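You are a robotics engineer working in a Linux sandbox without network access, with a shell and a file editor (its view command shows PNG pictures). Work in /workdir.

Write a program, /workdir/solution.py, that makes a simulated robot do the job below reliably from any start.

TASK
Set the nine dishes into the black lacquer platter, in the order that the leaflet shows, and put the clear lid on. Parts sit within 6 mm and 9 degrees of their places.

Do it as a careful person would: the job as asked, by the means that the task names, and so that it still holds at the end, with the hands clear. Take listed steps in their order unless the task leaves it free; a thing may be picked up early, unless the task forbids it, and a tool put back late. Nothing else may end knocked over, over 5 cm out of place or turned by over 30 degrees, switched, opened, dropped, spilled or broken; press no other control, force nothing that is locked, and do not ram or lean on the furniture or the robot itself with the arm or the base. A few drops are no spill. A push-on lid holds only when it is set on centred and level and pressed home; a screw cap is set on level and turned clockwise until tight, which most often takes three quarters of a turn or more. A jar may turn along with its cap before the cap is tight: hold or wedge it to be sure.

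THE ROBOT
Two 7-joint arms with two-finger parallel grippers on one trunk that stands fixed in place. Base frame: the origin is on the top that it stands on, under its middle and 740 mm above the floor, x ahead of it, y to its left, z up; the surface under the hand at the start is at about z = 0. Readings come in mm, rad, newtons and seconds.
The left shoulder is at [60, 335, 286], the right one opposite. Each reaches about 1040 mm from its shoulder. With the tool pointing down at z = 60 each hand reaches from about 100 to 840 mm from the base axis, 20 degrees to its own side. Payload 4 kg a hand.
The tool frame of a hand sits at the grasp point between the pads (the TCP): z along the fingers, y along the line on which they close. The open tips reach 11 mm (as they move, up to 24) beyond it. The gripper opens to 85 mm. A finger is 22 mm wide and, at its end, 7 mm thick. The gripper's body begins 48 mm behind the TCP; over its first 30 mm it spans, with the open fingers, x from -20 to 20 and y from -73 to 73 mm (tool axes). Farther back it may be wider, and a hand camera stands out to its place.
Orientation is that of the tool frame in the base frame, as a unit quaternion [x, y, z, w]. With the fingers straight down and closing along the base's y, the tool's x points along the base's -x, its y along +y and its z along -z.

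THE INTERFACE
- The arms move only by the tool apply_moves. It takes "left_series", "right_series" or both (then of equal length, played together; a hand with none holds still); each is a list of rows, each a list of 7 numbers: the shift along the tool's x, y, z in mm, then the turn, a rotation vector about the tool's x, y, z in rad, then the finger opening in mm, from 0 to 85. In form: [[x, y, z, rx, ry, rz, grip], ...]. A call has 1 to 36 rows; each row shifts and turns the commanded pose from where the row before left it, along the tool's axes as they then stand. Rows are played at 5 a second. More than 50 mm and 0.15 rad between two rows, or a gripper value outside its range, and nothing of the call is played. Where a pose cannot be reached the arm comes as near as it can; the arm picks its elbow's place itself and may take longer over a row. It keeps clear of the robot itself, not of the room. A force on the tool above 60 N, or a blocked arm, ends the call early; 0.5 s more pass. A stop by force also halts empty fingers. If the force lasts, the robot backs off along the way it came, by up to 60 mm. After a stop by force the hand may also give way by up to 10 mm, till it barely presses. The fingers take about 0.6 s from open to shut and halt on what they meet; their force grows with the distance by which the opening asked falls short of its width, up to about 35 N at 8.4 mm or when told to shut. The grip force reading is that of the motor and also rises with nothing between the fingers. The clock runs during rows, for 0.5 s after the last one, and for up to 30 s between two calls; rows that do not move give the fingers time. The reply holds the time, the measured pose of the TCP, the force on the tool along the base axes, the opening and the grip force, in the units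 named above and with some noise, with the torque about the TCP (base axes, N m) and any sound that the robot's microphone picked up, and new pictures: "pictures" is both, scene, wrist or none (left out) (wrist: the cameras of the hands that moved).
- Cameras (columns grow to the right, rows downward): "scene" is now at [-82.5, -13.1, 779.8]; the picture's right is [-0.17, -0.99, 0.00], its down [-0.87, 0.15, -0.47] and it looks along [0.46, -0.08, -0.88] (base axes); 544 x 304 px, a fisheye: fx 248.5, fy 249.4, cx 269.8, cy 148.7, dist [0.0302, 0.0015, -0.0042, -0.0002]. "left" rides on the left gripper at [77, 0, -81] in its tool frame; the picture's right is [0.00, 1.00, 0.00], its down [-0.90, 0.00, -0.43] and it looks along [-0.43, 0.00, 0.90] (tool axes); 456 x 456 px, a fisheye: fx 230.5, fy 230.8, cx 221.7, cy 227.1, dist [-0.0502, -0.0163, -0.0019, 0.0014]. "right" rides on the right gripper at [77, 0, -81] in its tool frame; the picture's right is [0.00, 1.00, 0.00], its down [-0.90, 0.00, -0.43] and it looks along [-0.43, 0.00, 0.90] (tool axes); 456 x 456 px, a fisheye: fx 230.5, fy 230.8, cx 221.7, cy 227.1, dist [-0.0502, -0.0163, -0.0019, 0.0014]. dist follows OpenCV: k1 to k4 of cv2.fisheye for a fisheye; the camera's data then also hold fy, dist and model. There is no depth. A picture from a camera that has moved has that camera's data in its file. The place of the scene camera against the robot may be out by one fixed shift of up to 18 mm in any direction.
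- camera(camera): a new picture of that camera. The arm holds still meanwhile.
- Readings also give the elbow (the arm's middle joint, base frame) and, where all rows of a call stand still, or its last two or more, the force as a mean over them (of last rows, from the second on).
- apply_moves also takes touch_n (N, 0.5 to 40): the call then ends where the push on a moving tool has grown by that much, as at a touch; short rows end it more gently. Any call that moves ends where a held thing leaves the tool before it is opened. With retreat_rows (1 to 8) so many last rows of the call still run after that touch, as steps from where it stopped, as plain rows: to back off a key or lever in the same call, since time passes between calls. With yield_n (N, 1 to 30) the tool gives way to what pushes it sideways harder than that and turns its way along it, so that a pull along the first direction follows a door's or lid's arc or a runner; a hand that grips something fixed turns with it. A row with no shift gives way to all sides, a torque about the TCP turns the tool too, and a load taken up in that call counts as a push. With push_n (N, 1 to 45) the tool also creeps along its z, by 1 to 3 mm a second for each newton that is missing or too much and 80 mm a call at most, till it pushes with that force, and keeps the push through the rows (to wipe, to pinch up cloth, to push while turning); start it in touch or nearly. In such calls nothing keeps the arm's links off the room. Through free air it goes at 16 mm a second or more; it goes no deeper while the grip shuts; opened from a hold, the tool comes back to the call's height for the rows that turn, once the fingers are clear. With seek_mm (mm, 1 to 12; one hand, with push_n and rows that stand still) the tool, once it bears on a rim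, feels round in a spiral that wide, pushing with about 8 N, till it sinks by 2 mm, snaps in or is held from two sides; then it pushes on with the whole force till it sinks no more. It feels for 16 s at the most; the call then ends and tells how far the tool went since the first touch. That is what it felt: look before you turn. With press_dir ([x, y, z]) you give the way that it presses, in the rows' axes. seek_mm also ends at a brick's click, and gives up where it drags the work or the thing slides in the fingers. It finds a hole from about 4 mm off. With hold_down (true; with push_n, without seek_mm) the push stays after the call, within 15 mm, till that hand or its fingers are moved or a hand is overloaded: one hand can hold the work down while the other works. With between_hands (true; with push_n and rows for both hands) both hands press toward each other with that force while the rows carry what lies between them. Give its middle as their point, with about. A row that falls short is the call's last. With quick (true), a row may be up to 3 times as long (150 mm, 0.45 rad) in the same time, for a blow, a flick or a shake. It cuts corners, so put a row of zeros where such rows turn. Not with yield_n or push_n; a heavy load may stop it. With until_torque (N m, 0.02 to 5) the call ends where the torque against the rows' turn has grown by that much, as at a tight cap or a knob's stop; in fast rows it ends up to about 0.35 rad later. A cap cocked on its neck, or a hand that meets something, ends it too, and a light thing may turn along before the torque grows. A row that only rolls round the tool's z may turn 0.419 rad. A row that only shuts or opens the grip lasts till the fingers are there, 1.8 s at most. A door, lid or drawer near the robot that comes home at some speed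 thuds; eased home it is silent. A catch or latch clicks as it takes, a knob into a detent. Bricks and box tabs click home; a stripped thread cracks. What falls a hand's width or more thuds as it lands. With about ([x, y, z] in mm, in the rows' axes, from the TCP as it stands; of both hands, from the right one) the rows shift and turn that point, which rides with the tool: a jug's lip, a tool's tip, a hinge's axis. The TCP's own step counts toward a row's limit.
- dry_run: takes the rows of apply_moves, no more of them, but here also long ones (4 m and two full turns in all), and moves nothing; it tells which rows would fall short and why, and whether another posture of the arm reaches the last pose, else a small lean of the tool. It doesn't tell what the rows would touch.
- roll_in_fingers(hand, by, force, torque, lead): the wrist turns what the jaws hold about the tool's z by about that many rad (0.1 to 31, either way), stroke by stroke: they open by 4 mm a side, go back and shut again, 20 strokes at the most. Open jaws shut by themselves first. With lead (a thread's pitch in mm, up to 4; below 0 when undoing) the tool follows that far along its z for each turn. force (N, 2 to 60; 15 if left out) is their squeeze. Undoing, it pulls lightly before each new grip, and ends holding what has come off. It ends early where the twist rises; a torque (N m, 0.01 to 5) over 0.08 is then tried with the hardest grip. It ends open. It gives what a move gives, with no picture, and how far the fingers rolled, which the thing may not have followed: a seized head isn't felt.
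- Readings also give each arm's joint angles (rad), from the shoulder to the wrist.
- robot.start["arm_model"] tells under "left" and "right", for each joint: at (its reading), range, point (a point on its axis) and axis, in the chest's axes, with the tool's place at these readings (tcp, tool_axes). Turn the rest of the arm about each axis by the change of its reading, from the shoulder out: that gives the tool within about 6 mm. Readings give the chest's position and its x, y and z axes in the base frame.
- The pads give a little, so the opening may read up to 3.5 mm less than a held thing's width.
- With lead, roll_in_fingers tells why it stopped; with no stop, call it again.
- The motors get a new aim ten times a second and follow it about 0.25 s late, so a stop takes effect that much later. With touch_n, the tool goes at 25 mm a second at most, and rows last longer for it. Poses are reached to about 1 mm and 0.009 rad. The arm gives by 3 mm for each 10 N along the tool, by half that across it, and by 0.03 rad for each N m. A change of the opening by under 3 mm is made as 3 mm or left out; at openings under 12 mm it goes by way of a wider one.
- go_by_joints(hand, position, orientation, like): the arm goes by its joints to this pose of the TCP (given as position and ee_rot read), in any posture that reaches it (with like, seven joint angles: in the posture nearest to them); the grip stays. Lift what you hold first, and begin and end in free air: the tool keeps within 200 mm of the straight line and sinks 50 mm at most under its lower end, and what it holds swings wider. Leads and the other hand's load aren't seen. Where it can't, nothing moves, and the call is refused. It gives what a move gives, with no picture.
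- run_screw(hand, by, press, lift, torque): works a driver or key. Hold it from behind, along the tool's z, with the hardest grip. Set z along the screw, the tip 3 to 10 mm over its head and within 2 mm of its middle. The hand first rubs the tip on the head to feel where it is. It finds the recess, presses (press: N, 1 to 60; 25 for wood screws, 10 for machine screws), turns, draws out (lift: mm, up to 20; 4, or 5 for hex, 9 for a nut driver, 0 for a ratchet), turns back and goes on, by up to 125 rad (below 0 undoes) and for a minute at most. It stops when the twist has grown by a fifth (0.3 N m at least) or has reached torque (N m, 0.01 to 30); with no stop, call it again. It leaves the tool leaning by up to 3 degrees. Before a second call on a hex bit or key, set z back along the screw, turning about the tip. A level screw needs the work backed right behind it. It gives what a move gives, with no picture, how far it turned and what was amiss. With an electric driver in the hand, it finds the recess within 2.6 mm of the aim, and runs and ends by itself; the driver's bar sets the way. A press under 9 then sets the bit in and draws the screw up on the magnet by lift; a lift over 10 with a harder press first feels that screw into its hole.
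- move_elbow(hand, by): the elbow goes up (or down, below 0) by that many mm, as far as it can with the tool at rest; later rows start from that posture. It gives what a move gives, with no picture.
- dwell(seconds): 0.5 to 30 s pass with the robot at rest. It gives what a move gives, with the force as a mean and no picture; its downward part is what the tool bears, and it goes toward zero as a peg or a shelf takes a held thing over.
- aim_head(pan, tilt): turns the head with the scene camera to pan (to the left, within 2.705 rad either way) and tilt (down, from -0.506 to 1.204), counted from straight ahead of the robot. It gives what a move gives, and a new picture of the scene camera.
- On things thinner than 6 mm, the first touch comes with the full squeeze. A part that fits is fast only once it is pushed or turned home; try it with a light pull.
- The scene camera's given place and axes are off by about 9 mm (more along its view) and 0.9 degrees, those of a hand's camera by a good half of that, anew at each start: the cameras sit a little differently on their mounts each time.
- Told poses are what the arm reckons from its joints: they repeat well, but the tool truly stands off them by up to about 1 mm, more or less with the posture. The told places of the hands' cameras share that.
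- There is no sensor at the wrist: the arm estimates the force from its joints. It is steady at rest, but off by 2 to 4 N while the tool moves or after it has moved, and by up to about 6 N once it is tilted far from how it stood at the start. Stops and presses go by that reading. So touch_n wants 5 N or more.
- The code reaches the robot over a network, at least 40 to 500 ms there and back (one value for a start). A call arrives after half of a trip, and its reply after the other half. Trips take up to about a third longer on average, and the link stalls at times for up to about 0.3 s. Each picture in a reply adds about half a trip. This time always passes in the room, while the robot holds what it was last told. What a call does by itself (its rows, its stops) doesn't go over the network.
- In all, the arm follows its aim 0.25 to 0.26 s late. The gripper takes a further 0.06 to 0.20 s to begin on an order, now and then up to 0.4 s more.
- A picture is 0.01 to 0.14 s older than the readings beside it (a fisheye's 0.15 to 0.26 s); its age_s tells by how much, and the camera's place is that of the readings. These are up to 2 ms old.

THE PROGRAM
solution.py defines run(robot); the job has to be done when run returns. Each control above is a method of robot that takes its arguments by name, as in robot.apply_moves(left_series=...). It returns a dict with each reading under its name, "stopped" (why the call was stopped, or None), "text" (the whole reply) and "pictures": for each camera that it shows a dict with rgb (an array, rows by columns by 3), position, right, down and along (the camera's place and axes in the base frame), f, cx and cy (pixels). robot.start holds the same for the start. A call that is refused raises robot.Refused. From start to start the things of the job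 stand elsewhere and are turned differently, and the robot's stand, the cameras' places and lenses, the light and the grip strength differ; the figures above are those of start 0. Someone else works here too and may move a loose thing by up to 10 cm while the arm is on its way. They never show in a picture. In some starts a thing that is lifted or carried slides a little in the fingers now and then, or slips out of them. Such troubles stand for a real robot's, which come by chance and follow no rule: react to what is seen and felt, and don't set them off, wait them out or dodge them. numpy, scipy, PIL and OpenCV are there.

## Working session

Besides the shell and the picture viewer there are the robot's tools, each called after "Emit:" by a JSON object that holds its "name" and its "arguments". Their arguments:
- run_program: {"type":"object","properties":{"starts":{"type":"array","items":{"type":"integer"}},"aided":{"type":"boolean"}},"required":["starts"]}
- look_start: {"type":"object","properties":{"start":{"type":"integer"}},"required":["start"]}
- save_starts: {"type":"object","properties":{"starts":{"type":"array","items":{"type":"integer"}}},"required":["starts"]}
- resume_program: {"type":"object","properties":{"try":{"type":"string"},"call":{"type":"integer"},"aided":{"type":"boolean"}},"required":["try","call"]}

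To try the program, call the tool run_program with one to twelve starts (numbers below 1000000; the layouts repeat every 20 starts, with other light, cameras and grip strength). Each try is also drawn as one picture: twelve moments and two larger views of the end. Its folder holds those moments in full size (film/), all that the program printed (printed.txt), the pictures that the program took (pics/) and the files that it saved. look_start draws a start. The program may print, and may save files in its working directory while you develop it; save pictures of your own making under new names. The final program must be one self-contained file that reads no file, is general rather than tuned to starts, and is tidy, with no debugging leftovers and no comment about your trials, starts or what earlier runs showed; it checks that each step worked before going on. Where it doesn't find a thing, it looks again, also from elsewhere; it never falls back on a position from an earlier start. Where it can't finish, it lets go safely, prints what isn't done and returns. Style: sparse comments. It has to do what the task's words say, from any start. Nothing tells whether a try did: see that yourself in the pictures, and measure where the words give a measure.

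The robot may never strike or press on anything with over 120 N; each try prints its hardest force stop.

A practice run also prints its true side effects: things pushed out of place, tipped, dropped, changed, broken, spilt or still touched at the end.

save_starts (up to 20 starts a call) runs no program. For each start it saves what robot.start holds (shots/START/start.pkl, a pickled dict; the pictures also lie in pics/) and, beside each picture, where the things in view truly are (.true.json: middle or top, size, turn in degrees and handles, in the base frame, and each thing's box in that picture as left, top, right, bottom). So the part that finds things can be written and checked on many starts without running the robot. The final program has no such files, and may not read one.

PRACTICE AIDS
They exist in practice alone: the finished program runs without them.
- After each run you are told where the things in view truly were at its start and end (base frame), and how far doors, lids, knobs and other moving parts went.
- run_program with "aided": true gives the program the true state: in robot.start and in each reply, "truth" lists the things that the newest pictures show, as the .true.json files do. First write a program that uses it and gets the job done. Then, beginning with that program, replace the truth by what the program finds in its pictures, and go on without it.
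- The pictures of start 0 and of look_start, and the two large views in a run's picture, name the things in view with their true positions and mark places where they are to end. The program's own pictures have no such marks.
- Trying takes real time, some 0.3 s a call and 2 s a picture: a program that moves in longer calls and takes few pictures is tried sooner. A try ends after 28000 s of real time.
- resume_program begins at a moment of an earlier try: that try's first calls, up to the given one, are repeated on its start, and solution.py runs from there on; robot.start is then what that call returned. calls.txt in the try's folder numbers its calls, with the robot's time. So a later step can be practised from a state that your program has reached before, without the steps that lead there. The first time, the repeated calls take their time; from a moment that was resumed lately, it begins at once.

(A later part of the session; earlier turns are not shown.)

```bash
cd /workdir && cat src/b_vision.py
```

```text
# ---------------------------------------------------------------- shapes

class Prism:
    """A convex upright body, given by the directions and distances of its sides."""

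    def __init__(self, angles, reach, low, high):
        self.normals = np.array([heading(a) for a in angles])
        self.reach = np.broadcast_to(reach, len(angles)).astype(float)
        self.low, self.high = low, high
        self.faces = np.vstack([self.normals, UP, -UP])
        self.limits = np.r_[self.reach, high, -low]

    def corners(self, z, grow=0.0):
        """Corner k begins side k."""
        normals, reach = self.normals[:, :2], self.reach + grow
        pairs = np.stack([np.roll(normals, 1, 0), normals], 1)
        xy = np.linalg.solve(pairs, np.stack([np.roll(reach, 1), reach], 1)[..., None])[..., 0]
        return np.c_[xy, np.full(len(xy), z)]

    def side(self, k, z, grow=0.0):
        corners = self.corners(z, grow)
        return corners[k], corners[(k + 1) % len(corners)]

    def skin(self, step=10.0):
        """Points on the body's walls."""
        ring = np.vstack([np.linspace(a, b, 1 + int(np.linalg.norm(b - a) / step), endpoint=False)
                          for a, b in (self.side(k, 0) for k in range(len(self.reach)))])
        levels = np.linspace(self.low, self.high, 2 + int((self.high - self.low) / (2 * step)))
        return np.vstack([ring + UP * z for z in levels])

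    def gap(self, points):
        return (points @ self.faces.T - self.limits).max(-1)

    def hides(self, eye, points, grow):
        room = self.limits + grow - self.faces @ eye
        rate = (points - eye) @ self.faces.T
        hit = room / np.where(abs(rate) < 1e-9, 1e-9, rate)
        enter = np.where(rate < 0, hit, 0).max(-1)
        return enter < np.where(rate >= 0, hit, 1).min(-1).clip(max=1)


def box(x0, x1, y0, y1, z0, z1):
    return Prism(np.arange(4) * PI / 2, (x1, y1, -x0, -y0), z0, z1)


def octagon(reach, high):
    return Prism(np.arange(8) * EIGHTH, reach, 0, high)


WEDGE = Prism(np.radians([0, 112.5, 180, 247.5]), (28, 21.6, 28, 21.6), 0, 34)
CUP, PLATTER, LID = octagon(29, 48), octagon(99, 24), octagon(98, 45)
KNOB = Prism(np.arange(8) * EIGHTH, 13, 53, 69)
WALL, FLOOR, LEDGE, LIP = 2.5, 8.5, 18.0, 24.0
LEAFLET_WIDTH = 420

# The leaflet's order: clockwise from the far side, then the middle.
FOODS = {"carrot": (195, 123, 73), "cucumber": (129, 161, 104), "egg white": (206, 207, 203),
         "beef": (101, 72, 61), "pickled radish": (211, 159, 181), "egg yolk": (210, 194, 102),
         "mushroom": (64, 61, 60), "red cabbage": (122, 85, 151), "pancake": (215, 209, 197)}
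BODIES = {**dict.fromkeys(FOODS, WEDGE), "pancake": CUP, "platter": PLATTER, "lid": LID}


def fingertip(opening):
    """How far the finger tips reach beyond the TCP."""
    return np.interp(opening, (0, 26, 56, 66, 85), (24.3, 24.3, 20, 17.6, 11))


def gripper(opening):
    half, tip = opening / 2, fingertip(opening)
    parts = [box(-22, 22, -45, 45, -110, -50)]
    for y in (1, -1):
        parts += [box(-11, 11, *sorted((y * half, y * (half + 7.5))), tip - 38, tip),
                  box(-11, 11, *sorted((y * half, y * (half + 13))), tip - 38, tip - 26),
                  box(-19, 19, *sorted((y * (half - 2), y * (half + 31))), -80, tip - 38)]
    return parts


@lru_cache
def hand_skin(opening):
    """Points on the gripper, its camera and the wrist, in the tool frame."""
    rest = [box(-42, 42, -42, 42, -300, -75), box(42, 100, -22, 22, -115, -68)]
    return np.vstack([part.skin(6) for part in gripper(opening)] + [part.skin(20) for part in rest])


def clearance(points, obstacles):
    return min([body.gap(apply(inv(frame), points)).min() for body, frame in obstacles] + [200.0])


# ---------------------------------------------------------------- pictures

def redness(rgb):
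    return rgb[..., 0] - rgb[..., 1] - abs(rgb[..., 1] - rgb[..., 2])


def chroma(rgb):
    return rgb.max(-1) - rgb.min(-1)


def warmth(rgb):
    return 150 * np.log((rgb[..., 0] + 15) / (rgb[..., 2] + 15))


class View:
    """A picture of a hand camera, with the hand's state at the time."""

    def __init__(self, picture, arm):
        self.arm, self.tool = arm, arm.now
        axes = np.array([picture[name] for name in ("right", "down", "along")]).T
        self.told = pose(picture["position"], Rotation.from_matrix(axes).as_rotvec())
        self.focus = np.array([picture["f"], picture["fy"]])
        self.middle = np.array([picture["cx"], picture["cy"]])
        self.dist = picture["dist"]
        rgb = picture["rgb"].astype(np.float32)
        rows, columns = np.indices(rgb.shape[:2])
        self.lit = np.hypot(columns - self.middle[0], rows - self.middle[1]) < 0.98 * picture["f"]
        self.rgb = rgb * np.float32(170 / np.percentile(rgb[self.lit][:, 1], 75))
        self.blockers = [(part, self.tool) for part in gripper(arm.width)]

    @property
    def frame(self):
        return self.told @ self.arm.mount

    @property
    def eye(self):
        return self.frame[:3, 3]

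    def project(self, points, frame=None):
        local = apply(inv(self.frame if frame is None else frame), points)
        off = np.hypot(local[..., 0], local[..., 1]) + 1e-9
        angle = np.arctan2(off, local[..., 2]).clip(max=1.5)
        bent = angle * np.polyval([*self.dist[::-1], 1], angle ** 2)
        return self.middle + self.focus * local[..., :2] * (bent / off)[..., None]

    def sample(self, pixels):
        """Colours at pixels, and whether these lie in the picture."""
        grid = pixels.reshape(len(pixels), -1, 2).astype(np.float32)
        rgb = cv2.remap(self.rgb, grid, None, cv2.INTER_CUBIC).clip(min=0)
        inside = cv2.remap(self.lit.astype(np.uint8), grid, None, cv2.INTER_NEAREST)
        return rgb.reshape(*pixels.shape[:-1], 3), inside.reshape(pixels.shape[:-1]) > 0

    def hidden(self, points, others=()):
        hidden = np.zeros(points.shape[:-1], bool)
        for body, frame in [*self.blockers, *others]:
            back = inv(frame)
            hidden |= body.hides(apply(back, self.eye), apply(back, points), 1.5)
        return hidden

    def colours(self, points, others=()):
        rgb, inside = self.sample(self.project(points))
        return rgb, inside & ~self.hidden(points, others)

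    def from_above(self, z, step, slant=1.15):
        """The plane at height z as a map: its points, their colours, and which of them are seen."""
        half = slant * (self.eye[2] - z)
        ticks = np.arange(-half, half, step)
        x, y = np.meshgrid(ticks, ticks)
        points = np.stack([x + self.eye[0], y + self.eye[1], np.full_like(x, z)], -1)
        rgb, seen = self.colours(points)
        return points, rgb, seen & (np.hypot(x, y) < half)


# ---------------------------------------------------------------- fitting outlines to pictures

def step_up(*features):
    """An edge across which one of some features of the colour rises outward."""
    return lambda rgb: 8 * gaussian_filter1d([f(rgb) for f in features], 1.6, order=1, mode="nearest").max(0)


RIM_INSIDE = step_up(lambda rgb: 0.7 * redness(rgb), lambda rgb: 0.5 * (redness(rgb) + rgb[..., 0]))
RIM_OUTSIDE = step_up(lambda rgb: 0.7 * (2 * rgb[..., 1] - rgb[..., 0] - rgb[..., 2]))
ONTO_WOOD = step_up(lambda rgb: 1.5 * (rgb[..., :2].min(-1) - rgb[..., 2]))
OUT_OF_GLASS = step_up(lambda rgb: 3 * warmth(rgb))


def dish_edges(body, eye):
    for k, normal in enumerate(body.normals):
        yield *body.side(k, body.high, -WALL), normal, RIM_INSIDE
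        if normal @ eye < body.reach[k]:
            yield *body.side(k, body.high, 0.4), normal, RIM_OUTSIDE


def platter_edges(body, eye):
    for k, normal in enumerate(body.normals):
        out = normal @ eye
        reach, z = max(((92, 24), (98.7, LEDGE), (98.7, 4.5)), key=lambda p: (p[0] - out) / (eye[2] - p[1]))
        yield *body.side(k, z, reach - 99), normal, ONTO_WOOD


def lid_edges(body, eye):
    for k, normal in enumerate(body.normals):
        yield *body.side(k, body.high if normal @ eye < body.reach[k] else 0), normal, OUT_OF_GLASS


EDGES = {WEDGE: dish_edges, CUP: dish_edges, PLATTER: platter_edges, LID: lid_edges}


def match_edges(view, body, frame, reach, others):
    """Looks for each piece of the body's edges within `reach` pixels of where it should be.

    Gives the pieces' middles on the body, the pixels found, the edges' normals and their strengths.
    """
    lines, outward, kinds = [], [], []
    for start, end, normal, kind in EDGES[body](body, apply(inv(frame), view.eye)):
        count = max(1, round(np.linalg.norm(end - start) / 19))
        lines += list(np.linspace(start, end, 9 * count + 4)[2:-2].reshape(count, 9, 3))
        outward += [normal] * count
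        kinds += [kind] * count
    lines, outward = np.array(lines), np.array(outward)
    points = apply(frame, lines)
    pixels = view.project(points)
    normals = unit(pixels[:, -1] - pixels[:, 0])[:, ::-1] * (1, -1)
    beyond = view.project(apply(frame, lines[:, 4] + outward)) - pixels[:, 4]
    normals *= np.sign((beyond * normals).sum(-1))[:, None]
    offsets = np.arange(-reach - 2, reach + 2.01, 0.5)
    rgb, inside = view.sample(pixels[:, :, None] + offsets[:, None] * normals[:, None, None])
    seen = inside.all(-1) & ~view.hidden(points, others)
    found = []
    for i in np.flatnonzero(seen.sum(1) >= 6):
        response = kinds[i](rgb[i, seen[i]].mean(0))
        peak = np.zeros(len(response), bool)
        peak[4:-4] = ((response > np.roll(response, 1)) & (response >= np.roll(response, -1)))[4:-4]
        best = np.argmax(peak * response * (1 - 0.4 * (offsets / (reach + 2)) ** 2))
        shift = strength = 0.0
        if peak[best]:
            before, strength, after = response[best - 1:best + 2]
            shift = offsets[best] + 0.25 * (before - after) / (before - 2 * strength + after)
        found.append([*lines[i, 4], *(pixels[i, 4] + shift * normals[i]), *normals[i], strength])
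    found = np.array(found).reshape(-1, 8)
    return found[:, :3], found[:, 3:5], found[:, 5:7], found[:, 7]


# How freely a fit may shift and turn a body about the middle of its top, or a camera on its mount.
FIXED = (1e-3,) * 3 + (1e-5,) * 3
SETTLED = (4, 4, 0.1, 1e-5, 1e-5, 0.05)
IN_HAND = (3, 3, 4, 0.1, 0.1, 0.05)
LEVEL = (50, 50, 1e-3, 1e-5, 1e-5, 0.5)
UPRIGHT = (50, 50, 10, 1e-5, 1e-5, 0.5)
STANDING = (50, 50, 3, 0.05, 0.05, 0.5)
FREE = (50, 50, 10, 0.2, 0.2, 0.5)
MOUNT = (6, 6, 8, 0.012, 0.012, 0.012)
NUDGE = np.array([0.05] * 3 + [5e-4] * 3)


def fit(body, frame, views, freedom, reaches=(6, 4, 2.5, 2), others=(), arm=None):
    """Moves a body onto its edges in the views; with `arm`, also that arm's camera on its mount.

    Gives the pose and the share of the body's visible edges that were found there.
    """
    spread = np.array([*freedom, *(MOUNT if arm else ())], float)
    change = np.zeros(len(spread))
    pivot = pose(UP * body.high)
    mount = arm.mount if arm else None

    def placed(values):
        return frame @ pivot @ pose(values[:3], values[3:6]) @ inv(pivot)

    def misses(values):
        at, out = placed(values), []
        for view, (middles, pixels, normals, _) in zip(views, matches):
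            camera = view.told @ mount @ pose(values[6:9], values[9:]) if view.arm is arm else None
            out.append(((view.project(apply(at, middles), camera) - pixels) * normals).sum(-1))
        return np.concatenate(out)

    for reach in reaches:
        matches = [match_edges(view, body, placed(change), reach, others) for view in views]
        strength = np.concatenate([match[3] for match in matches])
        if len(strength) < 5:
            return frame, 0.0
        miss = misses(change)
        slopes = np.stack([(misses(change + nudge) - miss) / nudge.sum()
                           for nudge in np.diag(np.resize(NUDGE, len(change)))], 1) * spread
        move = np.zeros(len(change))
        for scale in (reach, reach / 2, reach / 4, reach / 4):
            weight = np.clip((strength - 6) / 20, 0, 1) / (1 + ((miss + slopes @ move) / scale) ** 2) ** 2
            weighted = slopes.T * weight / (0.2 * reach) ** 2
            move = -np.linalg.solve(weighted @ slopes + np.eye(len(move)), weighted @ miss + change / spread)
        change = change + move * spread
        if arm:
            arm.mount = mount @ pose(change[6:9], change[9:])
    return placed(change), float(np.mean((strength > 10) / (1 + (misses(change) / 0.9) ** 4)))


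def fit_tilt(body, frame, views, others):
    """Most things stand level; a tilt is believed where it fits the views clearly better."""
    top = apply(frame, UP * body.high)
    upright = flat(*top - UP * body.high, yaw_of(frame))
    level = fit(body, upright, views, UPRIGHT, (6, 4, 3, 2, 2), others)
    tilted = max((fit(body, guess, views, FREE, (8, 6, 4, 3, 2, 2), others) for guess in (frame, level[0])),
                 key=lambda f: f[1])
    return tilted if tilted[1] > level[1] + 0.08 else level


# ---------------------------------------------------------------- finding things

def band(body, yaw, inner, outer, step):
    """Weights that average a map over a band along the body's outline."""
    size = int((np.linalg.norm(body.corners(0, outer), axis=1).max()) / step) + 2
    x, y = np.meshgrid(*[np.arange(-size, size + 1) * step] * 2)
    gap = (np.stack([x, y, 0 * x], -1) @ apply(flat(0, 0, 0, yaw), body.normals).T - body.reach).max(-1)
    weights = np.clip(np.minimum(gap - inner, outer - gap) / step + 0.5, 0, 1)
    return (weights / weights.sum()).astype(np.float32)


def search(view, body, z, step, feature, bands, score, least, most):
    """Level poses, best first, where the feature's means over the bands give a high score."""
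    points, rgb, seen = view.from_above(z, step)
    seen = seen.astype(np.float32)
    values = feature(rgb).astype(np.float32) * seen
    yaws = np.arange(0, 2 * PI, PI / 15) if body is WEDGE else np.arange(0, EIGHTH, EIGHTH / 6)
    scores = []
    for yaw in yaws:
        kernels = [band(body, yaw, *limits, step) for limits in bands]
        shares = [cv2.filter2D(seen, -1, k, borderType=cv2.BORDER_CONSTANT) for k in kernels]
        means = [cv2.filter2D(values, -1, k, borderType=cv2.BORDER_CONSTANT) / np.maximum(share, 0.1)
                 for k, share in zip(kernels, shares)]
        scores.append(score(*means) * np.clip((np.min(shares, 0) - 0.45) / 0.4, 0, 1))
    scores = np.array(scores)
    near = int(1.2 * body.reach[0] / step)
    peaks = (scores == maximum_filter(scores, (7, near, near), mode="wrap")) & (scores > least)
    best = np.argwhere(peaks)[np.argsort(-scores[peaks])[:most]]
    return [flat(*points[i, j, :2], z - body.high, yaws[k]) for k, i, j in best]


def distance(a, b):
    """Between two poses, seen from above."""
    return np.linalg.norm(a[:2, 3] - b[:2, 3])


def distinct(sightings, spacing):
    """The best of sightings (quality, name, pose) that stand apart."""
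    kept = []
    for sighting in sorted(sightings, key=lambda s: -s[0]):
        if all(distance(sighting[2], other[2]) > spacing for other in kept):
            kept.append(sighting)
    return kept


def food_colour(view, body, frame):
    spots = np.linspace(body.corners(body.high, -9), UP * body.high, 6, endpoint=False)
    rgb, seen = view.colours(apply(frame, spots))
    return np.median(rgb[seen] if seen.any() else rgb[0], 0)


def unlike(colour, name):
    """How far a colour is from a food's, allowing for shade, glare and a cast."""
    known = np.array(FOODS[name], float)
    shade, glare = 0.13 * known, 0.14 * (240 - known)
    spread = np.outer(shade, shade) + np.outer(glare, glare) + np.diag((2 + 0.03 * known) ** 2)
    off = colour - known - 0.4 * glare
    return np.sqrt(off @ np.linalg.solve(spread, off))


def food_in(view, body, frame):
    colour = food_colour(view, body, frame)
    return min((unlike(colour, name), name) for name in FOODS if BODIES[name] is body)


def find_dishes(view):
    sightings = []
    for body, most in ((WEDGE, 45), (CUP, 5)):
        for guess in search(view, body, body.high + 4, 2.0, lambda rgb: redness(rgb).clip(-5, 60),
                            [(-14, -6), (-3, 0.5), (5, 12)],
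                            lambda food, rim, out: rim - 0.5 * food - 0.7 * out, 9, most):
            frame, support = fit(body, guess, [view], STANDING, (6, 4, 2.5, 2))
            off, name = food_in(view, body, frame)
            if support > 0.5 and off < 4 and -12 < frame[2, 3] < 25:
                sightings.append((support - 0.04 * off, name, frame))
    return distinct(sightings, 36)


def find_platter(view):
    fits = [fit(PLATTER, guess, [view], STANDING, (8, 5, 3, 2))
            for guess in search(view, PLATTER, 22, 3.0, lambda rgb: chroma(rgb).clip(max=50),
                                [(-40, -16), (-10, -2), (5, 20)],
                                lambda floor, rim, out: np.minimum(floor, out) - rim, 7, 3)]
    return [(support, "platter", frame) for frame, support in fits
            if support > 0.65 and rim_colour(view, frame).max() < 110]


def rim_colour(view, frame):
    rgb, seen = view.colours(apply(frame, PLATTER.corners(21, -6)[None]))
    return np.median(rgb[seen] if seen.any() else rgb[0], 0)


def knob_contrast(view, frame):
    """How much paler than its surroundings the place of the lid's knob is."""
    rgb, seen = view.colours(apply(frame, [KNOB.corners(KNOB.high, grow) for grow in (-7, 16)]))
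    return np.median(warmth(rgb[1]) - warmth(rgb[0])) if seen[0].all() else 0.0


def find_lid(view):
    def paler(rgb):
        return (warmth(rgb) - cv2.GaussianBlur(warmth(rgb), (0, 0), 4)).clip(-4, 4)

    sightings = []
    for guess in search(view, LID, 47, 3.0, paler, [(-9, -1), (1, 9)], lambda glass, out: out - glass, 2, 8):
        frame, support = fit(LID, guess, [view], STANDING, (8, 5, 3, 2))
        if support > 0.55 and knob_contrast(view, frame) > 8:
            sightings.append((support, "lid", frame))
    return distinct(sightings, 100)


def find_leaflet(views, platter):
    """The leaflet as an obstacle: a ramp that rises from the near edge of a wide white area behind the platter."""
    x, y = np.meshgrid(platter[0, 3] + np.arange(50, 450, 5.0), platter[1, 3] + np.arange(-450, 450, 5.0))
    white, looks = np.zeros(x.shape), np.zeros(x.shape)
    for view in views:
        rgb, seen = view.colours(np.stack([x, y, 0 * x], -1))
        wood = np.median(warmth(view.rgb[:250][view.lit[:250]]))
        white += seen & (warmth(rgb) < 0.5 * wood) & (rgb.max(-1) > 50)
        looks += seen
    half = LEAFLET_WIDTH // 10
    kernel = np.full((2 * half + 17, 17), -1.0)
    kernel[8:-8, 8:] = 1
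    score = cv2.filter2D((white - 0.5 * looks) / (looks + 0.5), -1, kernel, borderType=cv2.BORDER_CONSTANT)
    at = np.unravel_index(score.argmax(), score.shape)
    if score[at] < 0.1 * kernel.size:
        return []
    ramp = Prism(np.radians([0, 148, 270]), (200, 0, 0), -LEAFLET_WIDTH / 2 - 10, LEAFLET_WIDTH / 2 + 10)
    return [(ramp, pose((x[at] - 6, y[at], 0), (PI / 2, 0, 0)))]
```

```bash
cd /workdir && cat src/c_arm.py
```

```text
# ---------------------------------------------------------------- arms

WRIST = 309.5
NEAR, FAR = 252.0, 722.0
MAX_TWIST = 2.75
ROW_MM, ROW_RAD = 40.0, 0.14


class Arm:
    def __init__(self, robot, side):
        self.robot, self.side = robot, side
        self.sign = 1 if side == "left" else -1
        self.shoulder = np.array([60.0, 332.0 * self.sign, 286.0])
        self.grip = 85.0
        self.aim = None
        self.mount = np.eye(4)
        self.read(robot.start)

    def read(self, reply):
        self.reply = reply
        self.now = pose(reply[self.side + "_position"],
                        Rotation.from_quat(reply[self.side + "_ee_rot"]).as_rotvec())
        self.width = reply[self.side + "_grip_width"]
        self.joints = reply[self.side + "_joint angles"]
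        if self.aim is None or reply["stopped"] or not self.arrived():
            self.aim = self.now
        else:
            slip = inv(self.aim) @ self.now
            self.aim = self.aim @ pose(0.3 * slip[:3, 3], 0.3 * turn_of(slip))

    def arrived(self):
        distance, angle = apart(self.aim, self.now)
        return distance < 3 and angle < 0.025

    def polar(self, tool):
        """Wrist radius and bearing from the shoulder, tool height, twist from the bearing, lean."""
        wrist = tool[:3, 3] - WRIST * tool[:3, 2] - self.shoulder
        bearing = np.arctan2(wrist[1], wrist[0])
        upright = tool @ FLIP
        facing = yaw_of(upright)
        lean = turn_of(flat(0, 0, 0, -facing) @ upright)
        return np.array([np.hypot(*wrist[:2]), bearing, tool[2, 3], wrap(facing - bearing), *lean[:2]])

    def from_polar(self, polar):
        radius, bearing, height, twist, *lean = polar
        tool = flat(0, 0, height, bearing + twist) @ pose(turn=(*lean, 0)) @ FLIP
        rise = height - WRIST * tool[2, 2] - self.shoulder[2]
        radius = np.clip(radius, np.sqrt(max(190 ** 2, NEAR ** 2 - rise ** 2)), np.sqrt(FAR ** 2 - rise ** 2))
        tool[:2, 3] = (self.shoulder + radius * heading(bearing) + WRIST * tool[:3, 2])[:2]
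        return tool

    def slack(self, tool):
        """How far inside the arm's reach a pose lies."""
        wrist = tool[:3, 3] - WRIST * tool[:3, 2] - self.shoulder
        span = np.linalg.norm(wrist)
        across = min(np.hypot(*(point - self.shoulder * (1, -1, 1))[:2]) for point in (tool[:3, 3], wrist + self.shoulder))
        along = np.clip(-self.shoulder[:2] @ wrist[:2] / (wrist[:2] @ wrist[:2]), 0, 1)
        trunk = np.linalg.norm(self.shoulder[:2] + along * wrist[:2])
        return min(span - NEAR, FAR - span, np.hypot(*wrist[:2]) - 190, across - 190, trunk - 120)

    def sweep(self, start, end, twist=None):
        """Poses along an arc about the shoulder that keeps the last joint off its stops."""
        a, b = self.polar(start), self.polar(end)
        if twist is not None and abs(a[3]) > MAX_TWIST:
            a[3] = twist + wrap(a[3] - twist)
        steps = 2 + int(max(abs(b - a) / (25, 0.06, 25, 0.12, 0.08, 0.08)))
        return [self.from_polar(a + (b - a) * t) for t in np.arange(1, steps) / steps] + [end]

    def rows(self, path, speed=ROW_MM, start=None):
        rows, at = [], self.aim if start is None else start
        for goal in path:
            distance, angle = apart(at, goal)
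            count = max(1, int(np.ceil(max(distance / speed, angle / ROW_RAD))))
            shift, turn = (goal - at)[:3, 3] / count, turn_of(inv(at) @ goal) / count
            for _ in range(count):
                step = at[:3, :3].T @ shift
                rows.append([*map(float, step), *map(float, turn), self.grip])
                at = at @ pose(step, turn)
        return rows

    def play(self, rows, **options):
        reply = self.robot.apply_moves(**{self.side + "_series": rows}, **options)
        for row in rows:
            self.aim = self.aim @ pose(row[:3], row[3:6])
        there = self.aim
        self.read(reply)
        return not reply["stopped"] and apart(there, self.now)[0] < 3 and apart(there, self.now)[1] < 0.025

    def follow(self, path, speed=ROW_MM, rest=0, **options):
        """Moves through poses; tells whether it got there."""
        rows = self.rows(path, speed) + [[0.0] * 6 + [self.grip]] * rest
        for first in range(0, len(rows), 36):
            last = first + 36 >= len(rows)
            kept = {k: v for k, v in options.items() if last or k != "pictures"}
            if not self.play(rows[first:first + 36], **kept):
                return False
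        return True

    def within_reach(self, tool):
        return self.from_polar(self.polar(tool))

    def route(self, goal, height, start=None):
        """Up to at least `height`, round the shoulder, and down to the goal."""
        twist = -self.sign * self.joints[6] if start is None else None
        first, last = [self.within_reach(shifted(end, UP * max(0.0, height - end[2, 3])))
                       for end in (self.aim if start is None else start, goal)]
        return [first] + self.sweep(first, last, twist) + [goal]

    def can_follow(self, path):
        kept = np.unique(np.linspace(0, len(path) - 1, 36).round().astype(int))
        stops = [self.aim] + [path[i] for i in kept]
        steps = [inv(a) @ b for a, b in zip(stops, stops[1:])]
        rows = [[*map(float, step[:3, 3]), *map(float, turn_of(step)), self.grip] for step in steps]
        return "fall short" not in self.robot.dry_run(**{self.side + "_series": rows})["text"]

    def set_grip(self, opening):
        self.grip = float(opening)
        self.follow([], rest=3)

    def picture(self):
        return View(self.robot.camera(camera=self.side)["pictures"][self.side], self)
```

```bash
cd /workdir && sed -n 1,290p src/d_job.py
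```

```text
# ---------------------------------------------------------------- the job

# Per body: width across the pads, opening to go over it, height of the pads' middle, leans to try.
Hold = namedtuple("Hold", "width opening height leans")
LEANS = (0, 0.12, -0.12, 0.25, -0.25, 0.4, -0.4, 0.55, -0.55, 0.7, -0.7)
HOLDS = {WEDGE: Hold(56, 66, 27, LEANS), CUP: Hold(58, 68, 43, LEANS), LID: Hold(26, 44, 58, LEANS[:7])}
SLOT_RADIUS = 58.5
NUDGED = 100.0
Plan = namedtuple("Plan", "cost arm grasp target")


def symmetries(body):
    return [flat(0, 0, 0, k * EIGHTH) for k in range(1 if body is WEDGE else 8)]


def look_alikes(body, frame):
    """A wedge is nearly a triangle, so each of its long sides may have been taken for another."""
    turns = (0, 112.5, -112.5) if body is WEDGE else (0,)
    return [frame @ flat(4.6, 0, 0, np.radians(turn)) @ flat(-4.6, 0, 0) for turn in turns]


def grasps(body):
    """Poses of the tool on a body, each with its lean."""
    hold = HOLDS[body]
    pads = pose(UP * (6 - fingertip(hold.width)))
    for lean in hold.leans:
        for facing in (PI / 2, -PI / 2) if body is WEDGE else np.arange(8) * EIGHTH:
            yield [tool_down((0, aside, hold.height), facing, lean) @ pads
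                   for aside in ((0, -2, 2) if body is WEDGE else (0,))], lean


class Job:
    def __init__(self, robot):
        self.robot = robot
        self.arms = [Arm(robot, "left"), Arm(robot, "right")]
        self.active = None
        self.things, self.done, self.leaflet, self.overview = {}, [], [], []
        self.surveys = 0
        self.carried = self.held = None

    # ------------------------------------------------------------ what stands where

    def obstacles(self, but=None, opaque=False):
        things = {name: frame for name, frame in self.things.items() if name not in (but, self.carried)}
        bodies = [(BODIES[name], frame) for name, frame in things.items() if not (opaque and name == "lid")]
        return bodies + self.leaflet + ([(KNOB, things["lid"])] if "lid" in things else [])

    def place_of(self, name):
        if name in ("lid", "pancake"):
            return self.things["platter"] @ flat(0, 0, LEDGE if name == "lid" else FLOOR)
        turn = flat(0, 0, 0, -EIGHTH * list(FOODS).index(name))
        return self.things["platter"] @ turn @ flat(SLOT_RADIUS, 0, FLOOR)

    def in_place(self, name):
        off = inv(self.place_of(name)) @ self.things[name]
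        turn = wrap(yaw_of(off), 2 * PI if BODIES[name] is WEDGE else EIGHTH)
        return np.hypot(*off[:2, 3]) < 4 and abs(off[2, 3]) < 3.5 and abs(turn) < 0.1 and tilt_of(off) < 0.08

    def move_platter(self, frame):
        """Notes a new pose of the platter, and so of all that it holds."""
        change = frame @ inv(self.things["platter"])
        for name in ["platter", *self.done]:
            self.things[name] = change @ self.things[name]

    def adopt_platter(self, frame, views):
        """Takes that of the eight alike poses which suits the dishes already set, else the one facing ahead."""
        def misfit(option):
            change = option @ inv(self.things["platter"])
            return sum(min(unlike(food_colour(view, WEDGE, change @ self.things[name]), name) for view in views)
                       for name in self.done if BODIES[name] is WEDGE) + 0.1 * abs(yaw_of(option))

        level = flat(*frame[:2, 3], 0, yaw_of(frame))
        self.things.setdefault("platter", level)
        self.move_platter(min((level @ turn for turn in symmetries(PLATTER)), key=misfit))

    # ------------------------------------------------------------ getting about

    def use(self, arm):
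        if self.active not in (None, arm):
            self.park(self.active)
        self.active = arm

    def park(self, arm):
        self.travel(arm, arm.from_polar([330, 1.15 * arm.sign, 300, 0, 0, 0]))

    def safe_route(self, arm, goal, start=None, load=None):
        """The lowest route that passes over all things near it, even if they have been pushed about."""
        skin = np.vstack([hand_skin(arm.grip)[::5]] + ([] if load is None else [load]))
        for height in range(60, 300, 12):
            route = arm.route(goal, height, start)
            if all(self.passes(apply(tool, skin), load is not None) for tool in route[:-1]):
                break
        return route

    def passes(self, points, loaded):
        low = points[points[:, 2] < points[:, 2].min() + 30]
        for body, frame in self.obstacles():
            if body in (WEDGE, CUP, PLATTER, LID, KNOB):
                top = apply(frame, body.corners(body.high))[:, 2].max() + (10 if loaded else 20)
                if low[:, 2].min() < top and clearance(low * (1, 1, 0) + UP * (frame[2, 3] + body.high),
                                                       [(body, frame)]) < NUDGED:
                    return False
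        return clearance(points, self.leaflet) > 12

    def travel(self, arm, goal):
        load = apply(self.held, BODIES[self.carried].skin(20)) if self.carried else None
        if not arm.follow(self.safe_route(arm, goal, load=load), rest=2):
            raise Trouble(f"the {arm.side} hand did not get through ({arm.reply['stopped'] or 'out of reach'})")

    def look(self, arm, tool):
        self.use(arm)
        self.travel(arm, tool)
        return arm.picture()

    def look_at(self, arm, point, height, aside, away_from=None):
        """A picture of a point from `height` above it, with the camera `aside` off the vertical."""
        options = []
        now = arm.polar(arm.aim)[3]
        bearing = np.arctan2(*(point - arm.shoulder)[1::-1])
        for twist in np.linspace(-2.4, 2.4, 13):
            facing = bearing + twist
            tool = arm.within_reach(tool_down(point + (aside - 77) * heading(facing) + UP * (height - 81), facing))
            eye = apply(tool, (77, 0, -81))
            cost = np.linalg.norm(eye - point - aside * heading(facing) - UP * height) + 6 * abs(twist - now)
            if away_from is not None:
                cost += max(0.0, 90 - np.linalg.norm(eye - away_from.eye))
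            if abs(arm.polar(tool)[3]) < MAX_TWIST and clearance(apply(tool, hand_skin(85)), self.leaflet) > 15:
                options.append((cost, tool))
        for _, tool in sorted(options, key=lambda option: option[0]):
            self.use(arm)
            if arm.can_follow(self.safe_route(arm, tool)):
                return self.look(arm, tool)
        raise Trouble("there is no place to look from")

    def arm_for(self, frame):
        """The arm that works best over a place."""
        def ease(arm):
            return min(arm.slack(tool_down((*frame[:2, 3], 60), 0)), 40) + 25 * (arm is self.active)
        return max(self.arms, key=ease)

    # ------------------------------------------------------------ looking

    def take_overview(self):
        """Pictures of the whole table, from other places each time."""
        radius, height, twist, turn = [(330, 280, 1.6, 0), (300, 240, 2.2, 0.2), (340, 230, 1.1, -0.15)][self.surveys % 3]
        self.surveys += 1
        self.overview = []
        for arm in sorted(self.arms, key=lambda arm: arm is not self.active):
            for bearing, facing in ((-1.0, -1), (-0.25, -1), (0.05, 1), (0.85, 1)):
                polar = [radius, arm.sign * (bearing + turn), height, arm.sign * facing * twist, 0, 0]
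                try:
                    self.overview.append(self.look(arm, arm.from_polar(polar)))
                except Trouble as trouble:
                    print("A view is left out:", trouble)
        sightings = [(sighting, view) for view in self.overview for sighting in find_platter(view)]
        if not sightings:
            raise Trouble("the platter is not to be seen")
        (_, _, frame), view = min(sightings, key=lambda s: distance(s[0][2], s[1].frame) - 500 * s[0][0])
        self.adopt_platter(frame, [view])
        self.leaflet = self.leaflet or find_leaflet(self.overview, frame)

    def read_overview(self):
        """Tells the dishes apart by their colours, each food once, and finds the lid."""
        sightings = [(*sighting, view) for view in self.overview for sighting in find_dishes(view)]
        dishes = distinct(sightings, 40)
        costs = np.full((len(FOODS), len(dishes)), 20.0)
        for j, (_, kind, frame, _) in enumerate(dishes):
            same = [s for s in sightings if distance(s[2], frame) < 25 and BODIES[s[1]] is BODIES[kind]]
            colours = [food_colour(view, BODIES[kind], at) for _, _, at, view in same]
            sure = min(1.0, sum(s[0] - 0.45 for s in same))
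            for i, name in enumerate(FOODS):
                if BODIES[name] is BODIES[kind] and sure > 0.25:
                    costs[i, j] = min(20.0, min(unlike(colour, name) for colour in colours) - 4 * sure)
        for i, j in zip(*linear_sum_assignment(costs)):
            if costs[i, j] < 2.5 and list(FOODS)[i] not in self.done:
                self.things[list(FOODS)[i]] = dishes[j][2]
        lids = [s for view in self.overview for s in find_lid(view)
                if distance(s[2], self.things["platter"]) > 150 or len(self.done) == len(FOODS)]
        if lids:
            def backing(lid):
                return lid[0] + sum(s[0] - 0.5 for s in lids if distance(s[2], lid[2]) < 30)
            self.things["lid"] = max(lids, key=backing)[2]

    def calibrate(self, arm):
        """Finds how the arm's camera sits on its mount, from views of the platter."""
        centre = self.things["platter"][:3, 3]
        bearing = np.arctan2(*(centre - arm.shoulder)[1::-1])
        views = [self.look(arm, arm.within_reach(tool_down(centre + UP * z - back * heading(bearing + twist),
                                                           bearing + twist)))
                 for twist, z, back in ((-1.6, 190, 40), (-1.6, 105, -30), (0, 100, 50), (1.6, 105, -30), (1.6, 190, 60))]
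        frame, _ = fit(PLATTER, self.things["platter"], views, LEVEL, (30, 24, 16, 12, 8, 5, 3, 2, 2), arm=arm)
        if min(fit(PLATTER, frame, [view], FIXED, (2,))[1] for view in views) < 0.6:
            arm.mount = np.eye(4)
            raise Trouble(f"the {arm.side} camera's views of the platter disagree")
        self.move_platter(frame)

    def prepare(self):
        for arm in self.arms:
            self.park(arm)
        waiting = self.arms[::-1]
        for _ in range(5):
            try:
                self.take_overview()
                while waiting:
                    self.calibrate(waiting[0])
                    waiting.pop(0)
                self.read_overview()
                if all(name in self.things for name in BODIES):
                    return
            except Trouble as trouble:
                print("Looking again:", trouble)
        if waiting:
            raise Trouble("the cameras could not be checked against the platter")

    def measure(self, name, views, guesses, least):
        """The best fit of a thing to the views from some rough poses, or None."""
        body, others = BODIES[name], self.obstacles(name, opaque=True)
        others = [other for other in others if other[0] is not body or min(distance(other[1], g) for g in guesses) > 30]
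        fits = [fit(body, guess, views, STANDING, (10, 7, 5, 3, 2, 2), others) for guess in guesses]
        frame, support = max(fits, key=lambda f: f[1])
        if len(views) > 1:
            frame, support = fit_tilt(body, frame, views, others)
        if support < least:
            return None
        if body is LID:
            return frame if max(knob_contrast(view, frame) for view in views) > 8 else None
        return frame if min(food_in(view, body, frame) for view in views)[1] == name else None

    def locate(self, name):
        """Measures a thing from two sides, and notes where its neighbours stand."""
        if name not in self.things:
            self.take_overview()
            self.read_overview()
        if name not in self.things:
            raise Trouble(f"the {name} is not to be seen")
        body, rough = BODIES[name], self.things[name]
        arm = self.arm_for(rough)
        first = self.look_at(arm, apply(rough, UP * body.high), 240 if body is LID else 190, 20)
        sightings = find_dishes(first) + (find_lid(first) if name == "lid" else [])
        guesses = [rough] + [frame for _, kind, frame in sightings if kind == name]
        for quality, kind, frame in sightings:
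            if quality > 0.75 and kind not in (name, *self.done):
                self.things[kind] = frame
        frame = self.measure(name, [first], [g for guess in guesses for g in look_alikes(body, guess)], 0.5)
        if frame is not None:
            self.things[name] = frame
            second = self.look_at(arm, apply(frame, UP * body.high), 170 if body is LID else 150, 85, first)
            frame = self.measure(name, [first, second], look_alikes(body, frame), 0.6)
            if frame is None:
                raise Trouble(f"two views of the {name} disagree")
            self.things[name], self.close_views = frame, [first, second]
            return
        del self.things[name]
        raise Trouble(f"the {name} is not where it was")

    def check_platter(self, view):
        """Measures the platter anew; tells whether it was found."""
        others = self.obstacles("platter", opaque=True)
        frame, support = fit(PLATTER, self.things["platter"], [view], LEVEL, (8, 5, 3, 2, 2), others)
        if support > 0.6:
            self.move_platter(frame)
        return support > 0.6

    def find_platter_again(self, arm):
        view = self.look_at(arm, self.things["platter"][:3, 3], 330, 20)
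        sightings = find_platter(view)
        if not sightings:
            raise Trouble("the platter is not where it was")
        self.adopt_platter(sightings[0][2], [view])

    # ------------------------------------------------------------ planning

    def strain(self, arm, tool, name):
        """The cost of having the tool at a pose to take or leave a thing; infinite where it can't be."""
        slack = min(arm.slack(tool), arm.slack(shifted(tool, UP * 50)) + 4)
        twist = abs(arm.polar(tool)[3])
        if slack < 0 or twist > MAX_TWIST or tilt_of(tool) > 0.9:
            return np.inf
        hold = HOLDS[BODIES[name]]
        points = apply(tool, np.vstack([hand_skin(hold.opening), hand_skin(hold.width)]))
        near = [other for other in self.obstacles(name) if distance(other[1], tool) < 400]
        room = min(clearance(points, near), points[:, 2].min() - 9)
        if room < -1:
            return np.inf
        return 0.1 * max(0, 25 - slack) + 4 * max(0, twist - 1.9) + 0.2 * twist + 8 / (room + 2)

    def plans(self, name, targets):
        """Ways to take a thing and leave it at one of the targets, best first."""
        def plan(arm, grasp):
```

```bash
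cd /workdir && sed -n 291,560p src/d_job.py
```

```text
            cost = self.strain(arm, self.things[name] @ grasp, name) + 2 * (arm is not self.active)
            best = Plan(np.inf, arm, grasp, None)
            for target, extra in sorted(targets, key=lambda target: target[1]):
                if cost + extra < best.cost:
                    total = cost + extra + self.strain(arm, target @ grasp, name)
                    best = Plan(total, arm, grasp, target) if total < best.cost else best
            return best

        plans = []
        for arm in self.arms:
            for variants, lean in grasps(BODIES[name]):
                best = min((plan(arm, grasp) for grasp in variants), key=lambda plan: plan.cost)
                plans.append(best._replace(cost=best.cost + 14 * abs(lean) + 2 * (lean < 0)))
        return sorted((plan for plan in plans if plan.cost < np.inf), key=lambda plan: plan.cost)

    def free_spots(self, name):
        """Clear places on the table, among the things on it, from which an upright hand can go on."""
        body, goal = BODIES[name], self.place_of(name)
        takers = [arm for arm in self.arms if arm.slack(tool_down(apply(goal, UP * 60), 0)) > 0]
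        radius = np.linalg.norm(body.corners(0), axis=1).max()
        disc = np.vstack([octagon(share * radius, 0).corners(0) for share in (0.3, 0.7, 1.1)])
        spots = []
        for x in range(100, 520, 20):
            for y in range(-600, 601, 20):
                spot = flat(x, y, 0)
                room = clearance(apply(spot, octagon(radius, 0).corners(10)), self.obstacles(name))
                if (room < 15 or cv2.pointPolygonTest(self.table, (x, y), False) < 0
                        or not any(arm.slack(tool_down((x, y, 60), 0)) > 25 for arm in takers)):
                    continue
                patches = [view.colours(apply(spot, disc[None])) for view in self.overview]
                rough = min([np.ptp(np.log(rgb[..., 1] + 10)) for rgb, seen in patches if seen.all()] + [1.0])
                way = distance(spot, self.things[name]) + 0.5 * distance(spot, goal)
                spots.append((10 * max(0, rough - 0.12) + 0.06 * max(0, 60 - room) + 0.004 * way, name, spot))
        return [(spot, -cost) for cost, _, spot in distinct([(-cost, name, spot) for cost, _, spot in spots], 50)]

    def resting_places(self, name, yaw):
        return [(spot @ flat(0, 0, 0, yaw + k * PI / 3), cost + 0.2 * abs(k))
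                for spot, cost in self.free_spots(name)[:10] for k in range(-2, 4)]

    def choose(self, name):
        """A plan that the arm can carry out: to the thing's place, or else to a spot on the way."""
        for direct in (True, False):
            targets = ([(self.place_of(name) @ turn, 0) for turn in symmetries(BODIES[name])] if direct
                       else self.resting_places(name, yaw_of(self.things[name])))
            for plan in self.plans(name, targets)[:30]:
                taking, leaving = self.things[name] @ plan.grasp, plan.target @ plan.grasp
                self.use(plan.arm)
                if plan.arm.can_follow(plan.arm.route(taking, 120) + plan.arm.route(leaving, 120, taking)):
                    return plan, direct
        raise Trouble(f"no hand can take the {name}")

    # ------------------------------------------------------------ handling

    def creep(self, arm, path, speed=5.0, force=9):
        """Moves until something is felt; tells whether the way was free."""
        free = arm.follow(path, speed, touch_n=force)
        if self.carried and arm.width < HOLDS[BODIES[self.carried]].width - 8:
            raise Trouble(f"the {self.carried} slipped out")
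        return free

    def pick(self, name, plan):
        arm, body, hold = plan.arm, BODIES[name], HOLDS[BODIES[name]]
        arm.grip = float(hold.opening)
        view = self.look(arm, self.things[name] @ pose(UP * 36) @ plan.grasp)
        others = self.obstacles(name, opaque=True)
        frame, _ = fit_tilt(body, self.things[name], [*self.close_views, view], others)
        frame, support = fit(body, frame, [view], SETTLED, (5, 3, 2, 2), others)
        if support < 0.5:
            raise Trouble(f"the {name} has moved")
        self.things[name] = frame
        if not self.creep(arm, [frame @ pose(UP * 28) @ plan.grasp, frame @ plan.grasp]):
            arm.follow([shifted(arm.aim, 36 * frame[:3, 2])])
            raise Trouble(f"the fingers met something beside the {name}")
        arm.set_grip(hold.width - 10)
        if not hold.width - 5 < arm.width < hold.width + 2.5:
            self.let_go(arm, hold.opening + 6, frame[:3, 2])
            raise Trouble(f"the fingers missed the {name}")
        self.carried, self.held = name, inv(plan.grasp)
        arm.follow([shifted(arm.aim, 14 * frame[:3, 2])], 7)

    def let_go(self, arm, opening, up=UP):
        if self.carried:
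            self.things[self.carried] = arm.now @ self.held
        self.carried = None
        arm.set_grip(opening)
        arm.follow([arm.within_reach(shifted(arm.aim, 40 * up))], 14)

    def check_hold(self, view):
        """Measures how the carried thing sits in the fingers."""
        body = BODIES[self.carried]
        fingers, view.blockers = view.blockers, view.blockers if body is LID else view.blockers[:1]
        guesses = [self.held @ pose((0, 0, -sunk)) for sunk in (0, 5)]
        frame, support = max((fit(body, view.tool @ guess, [view], IN_HAND, (14, 10, 6, 4, 3, 2))
                              for guess in guesses), key=lambda f: f[1])
        view.blockers = fingers
        if support < 0.4:
            raise Trouble(f"the {self.carried} sits badly in the fingers")
        self.held = inv(view.tool) @ frame
        if body is not LID:
            view.blockers.append((body, frame))

    def bring(self, arm, frame):
        """The tool pose that has the carried thing at `frame`."""
        return frame @ inv(self.held)

    def hover(self, arm, name, turn, offset):
        """Holds the thing over its place until a picture shows both to be lined up."""
        for _ in range(4):
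            before = self.place_of(name) @ turn
            view = self.look(arm, arm.within_reach(self.bring(arm, before @ pose(offset))))
            self.check_hold(view)
            if not self.check_platter(view):
                self.find_platter_again(arm)
            elif distance(before, self.place_of(name)) < 8:
                if self.strain(arm, self.bring(arm, self.place_of(name) @ turn), name) == np.inf:
                    raise Trouble(f"the {name} can't be set in as it is held")
                return
        raise Trouble("the platter could not be made out")

    def height_over(self, arm, target):
        return (inv(target) @ arm.now @ self.held)[2, 3]

    def set_wedge(self, arm, name):
        """Down a little outside its place, in between its neighbours, and out to the platter's wall."""
        side = -1.5 if len(self.done) < 7 else 0.0
        self.hover(arm, name, np.eye(4), (4, side, 46))
        target = self.place_of(name)

        def via(*stops):
            return [self.bring(arm, target @ pose(stop)) for stop in stops]

        rim = LIP - FLOOR + 3
        arm.follow(via((4, side, 40)), 15)
        if not self.creep(arm, via((4, side, rim)), 3):
            raise Trouble(f"the {name} met a neighbour")
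        for inward in (1.2, 2.2, 3.2):
            self.creep(arm, via((-inward, 0, rim)), 2)
            if self.creep(arm, via((-inward, 0, 3)), 2) or self.height_over(arm, target) < 5:
                break
            arm.follow(via((-inward, 0, rim)), 5)
        else:
            raise Trouble(f"the {name} does not go in")
        self.creep(arm, via((0.8, 0, 2.5)), 1)
        self.creep(arm, via((0.5, 0, -5)), 1, 6)
        self.let_go(arm, 64)

    def set_centred(self, arm, name, turn):
        """Lowers the pancake dish or the lid, trying a little to each side where it catches."""
        high = 46 if name == "pancake" else 50
        self.hover(arm, name, turn, (0, 0, high))
        target = self.place_of(name) @ turn
        start = 38 if name == "pancake" else 11
        arm.follow([self.bring(arm, target @ pose(UP * (high - 4)))], 15)
        for shift in [0 * UP] + [size * heading(k * PI / 2 + size) for size in (1.7, 3) for k in range(4)]:
            self.creep(arm, [self.bring(arm, target @ pose(shift + UP * start))], 3)
            self.creep(arm, [self.bring(arm, target @ pose(shift + UP * 3))], 2)
            if self.height_over(arm, target) < 4:
                self.creep(arm, [self.bring(arm, target @ pose(shift - UP * 6))], 1, 6)
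            if self.height_over(arm, target) < 2.5:
                break
            arm.follow([shifted(arm.aim, UP * 5)], 5)
        else:
            raise Trouble(f"the {name} does not go in")
        if name == "lid":
            arm.follow([], rest=8, push_n=20, press_dir=list(-arm.now[2, :3]))
        self.let_go(arm, HOLDS[BODIES[name]].opening)

    def set_down(self, arm, spot):
        """Leaves the carried thing on the table or a board."""
        view = self.look(arm, arm.within_reach(self.bring(arm, shifted(spot, UP * 70))))
        try:
            self.check_hold(view)
        except Trouble as trouble:
            print("Setting down by feel:", trouble)
        if not self.creep(arm, [self.bring(arm, shifted(spot, UP * z)) for z in (65, 16)]):
            raise Trouble("the spot is taken")
        self.creep(arm, [self.bring(arm, shifted(spot, UP * -8))], 1.5, 6)
        self.let_go(arm, HOLDS[BODIES[self.carried]].opening)

    def empty_hand(self):
        """After a trouble: sets down what is still held, or notes where it was lost."""
        arm, name = self.active, self.carried
        tried = []
        while self.carried:
            if arm.width < HOLDS[BODIES[name]].width - 8:
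                lost = arm.now @ self.held
                self.let_go(arm, HOLDS[BODIES[name]].opening)
                self.things[name] = flat(*lost[:2, 3], 4, yaw_of(lost))
                return
            self.things[name] = arm.now @ self.held
            spots = [(self.strain(arm, self.bring(arm, spot), name) + cost, spot)
                     for spot, cost in self.resting_places(name, yaw_of(self.things[name]))
                     if all(distance(spot, other) > 40 for other in tried)]
            cost, spot = min(spots, key=lambda s: s[0], default=(np.inf, None))
            if cost == np.inf or len(tried) > 3:
                self.creep(arm, [shifted(arm.aim, -UP * (self.things[name][2, 3] + 8))], 3, 7)
                self.let_go(arm, HOLDS[BODIES[name]].opening)
                return
            tried.append(spot)
            try:
                self.set_down(arm, spot)
            except Trouble as trouble:
                print("Trying another spot:", trouble)

    def confirm(self, arm, name):
        """Looks whether the thing stands in its place."""
        body = BODIES[name]
        view = self.look_at(arm, apply(self.things[name], UP * body.high), 190, 30)
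        self.check_platter(view)
        frame = self.measure(name, [view], [self.place_of(name)], 0.6)
        if frame is not None:
            self.things[name] = frame
        return frame is not None and self.in_place(name)

    def deliver(self, name):
        for _ in range(12):
            try:
                self.locate(name)
                if self.in_place(name):
                    break
                plan, direct = self.choose(name)
                turn = inv(self.place_of(name)) @ plan.target
                self.pick(name, plan)
                if not direct:
                    self.set_down(plan.arm, plan.target)
                    continue
                if BODIES[name] is WEDGE:
                    self.set_wedge(plan.arm, name)
                else:
                    self.set_centred(plan.arm, name, turn)
                if self.confirm(plan.arm, name):
                    break
            except Trouble as trouble:
                print("Trying again:", trouble)
                self.empty_hand()
        else:
            raise Trouble(f"the {name} could not be set in its place")
        self.done.append(name)

    def work(self):
        self.prepare()
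        self.table = cv2.convexHull(np.float32([frame[:2, 3] for frame in self.things.values()]))
        for name in [*FOODS, "lid"]:
            self.deliver(name)


def run(robot):
    job = Job(robot)
    try:
        job.work()
    except (Trouble, robot.Refused) as trouble:
        print("Stopped:", trouble)
    missing = [name for name in [*FOODS, "lid"] if name not in job.done]
    print("Not done: " + ", ".join(missing) if missing else "The platter is filled and its lid is on.")
    job.empty_hand()
    for arm in job.arms:
        job.park(arm)
```

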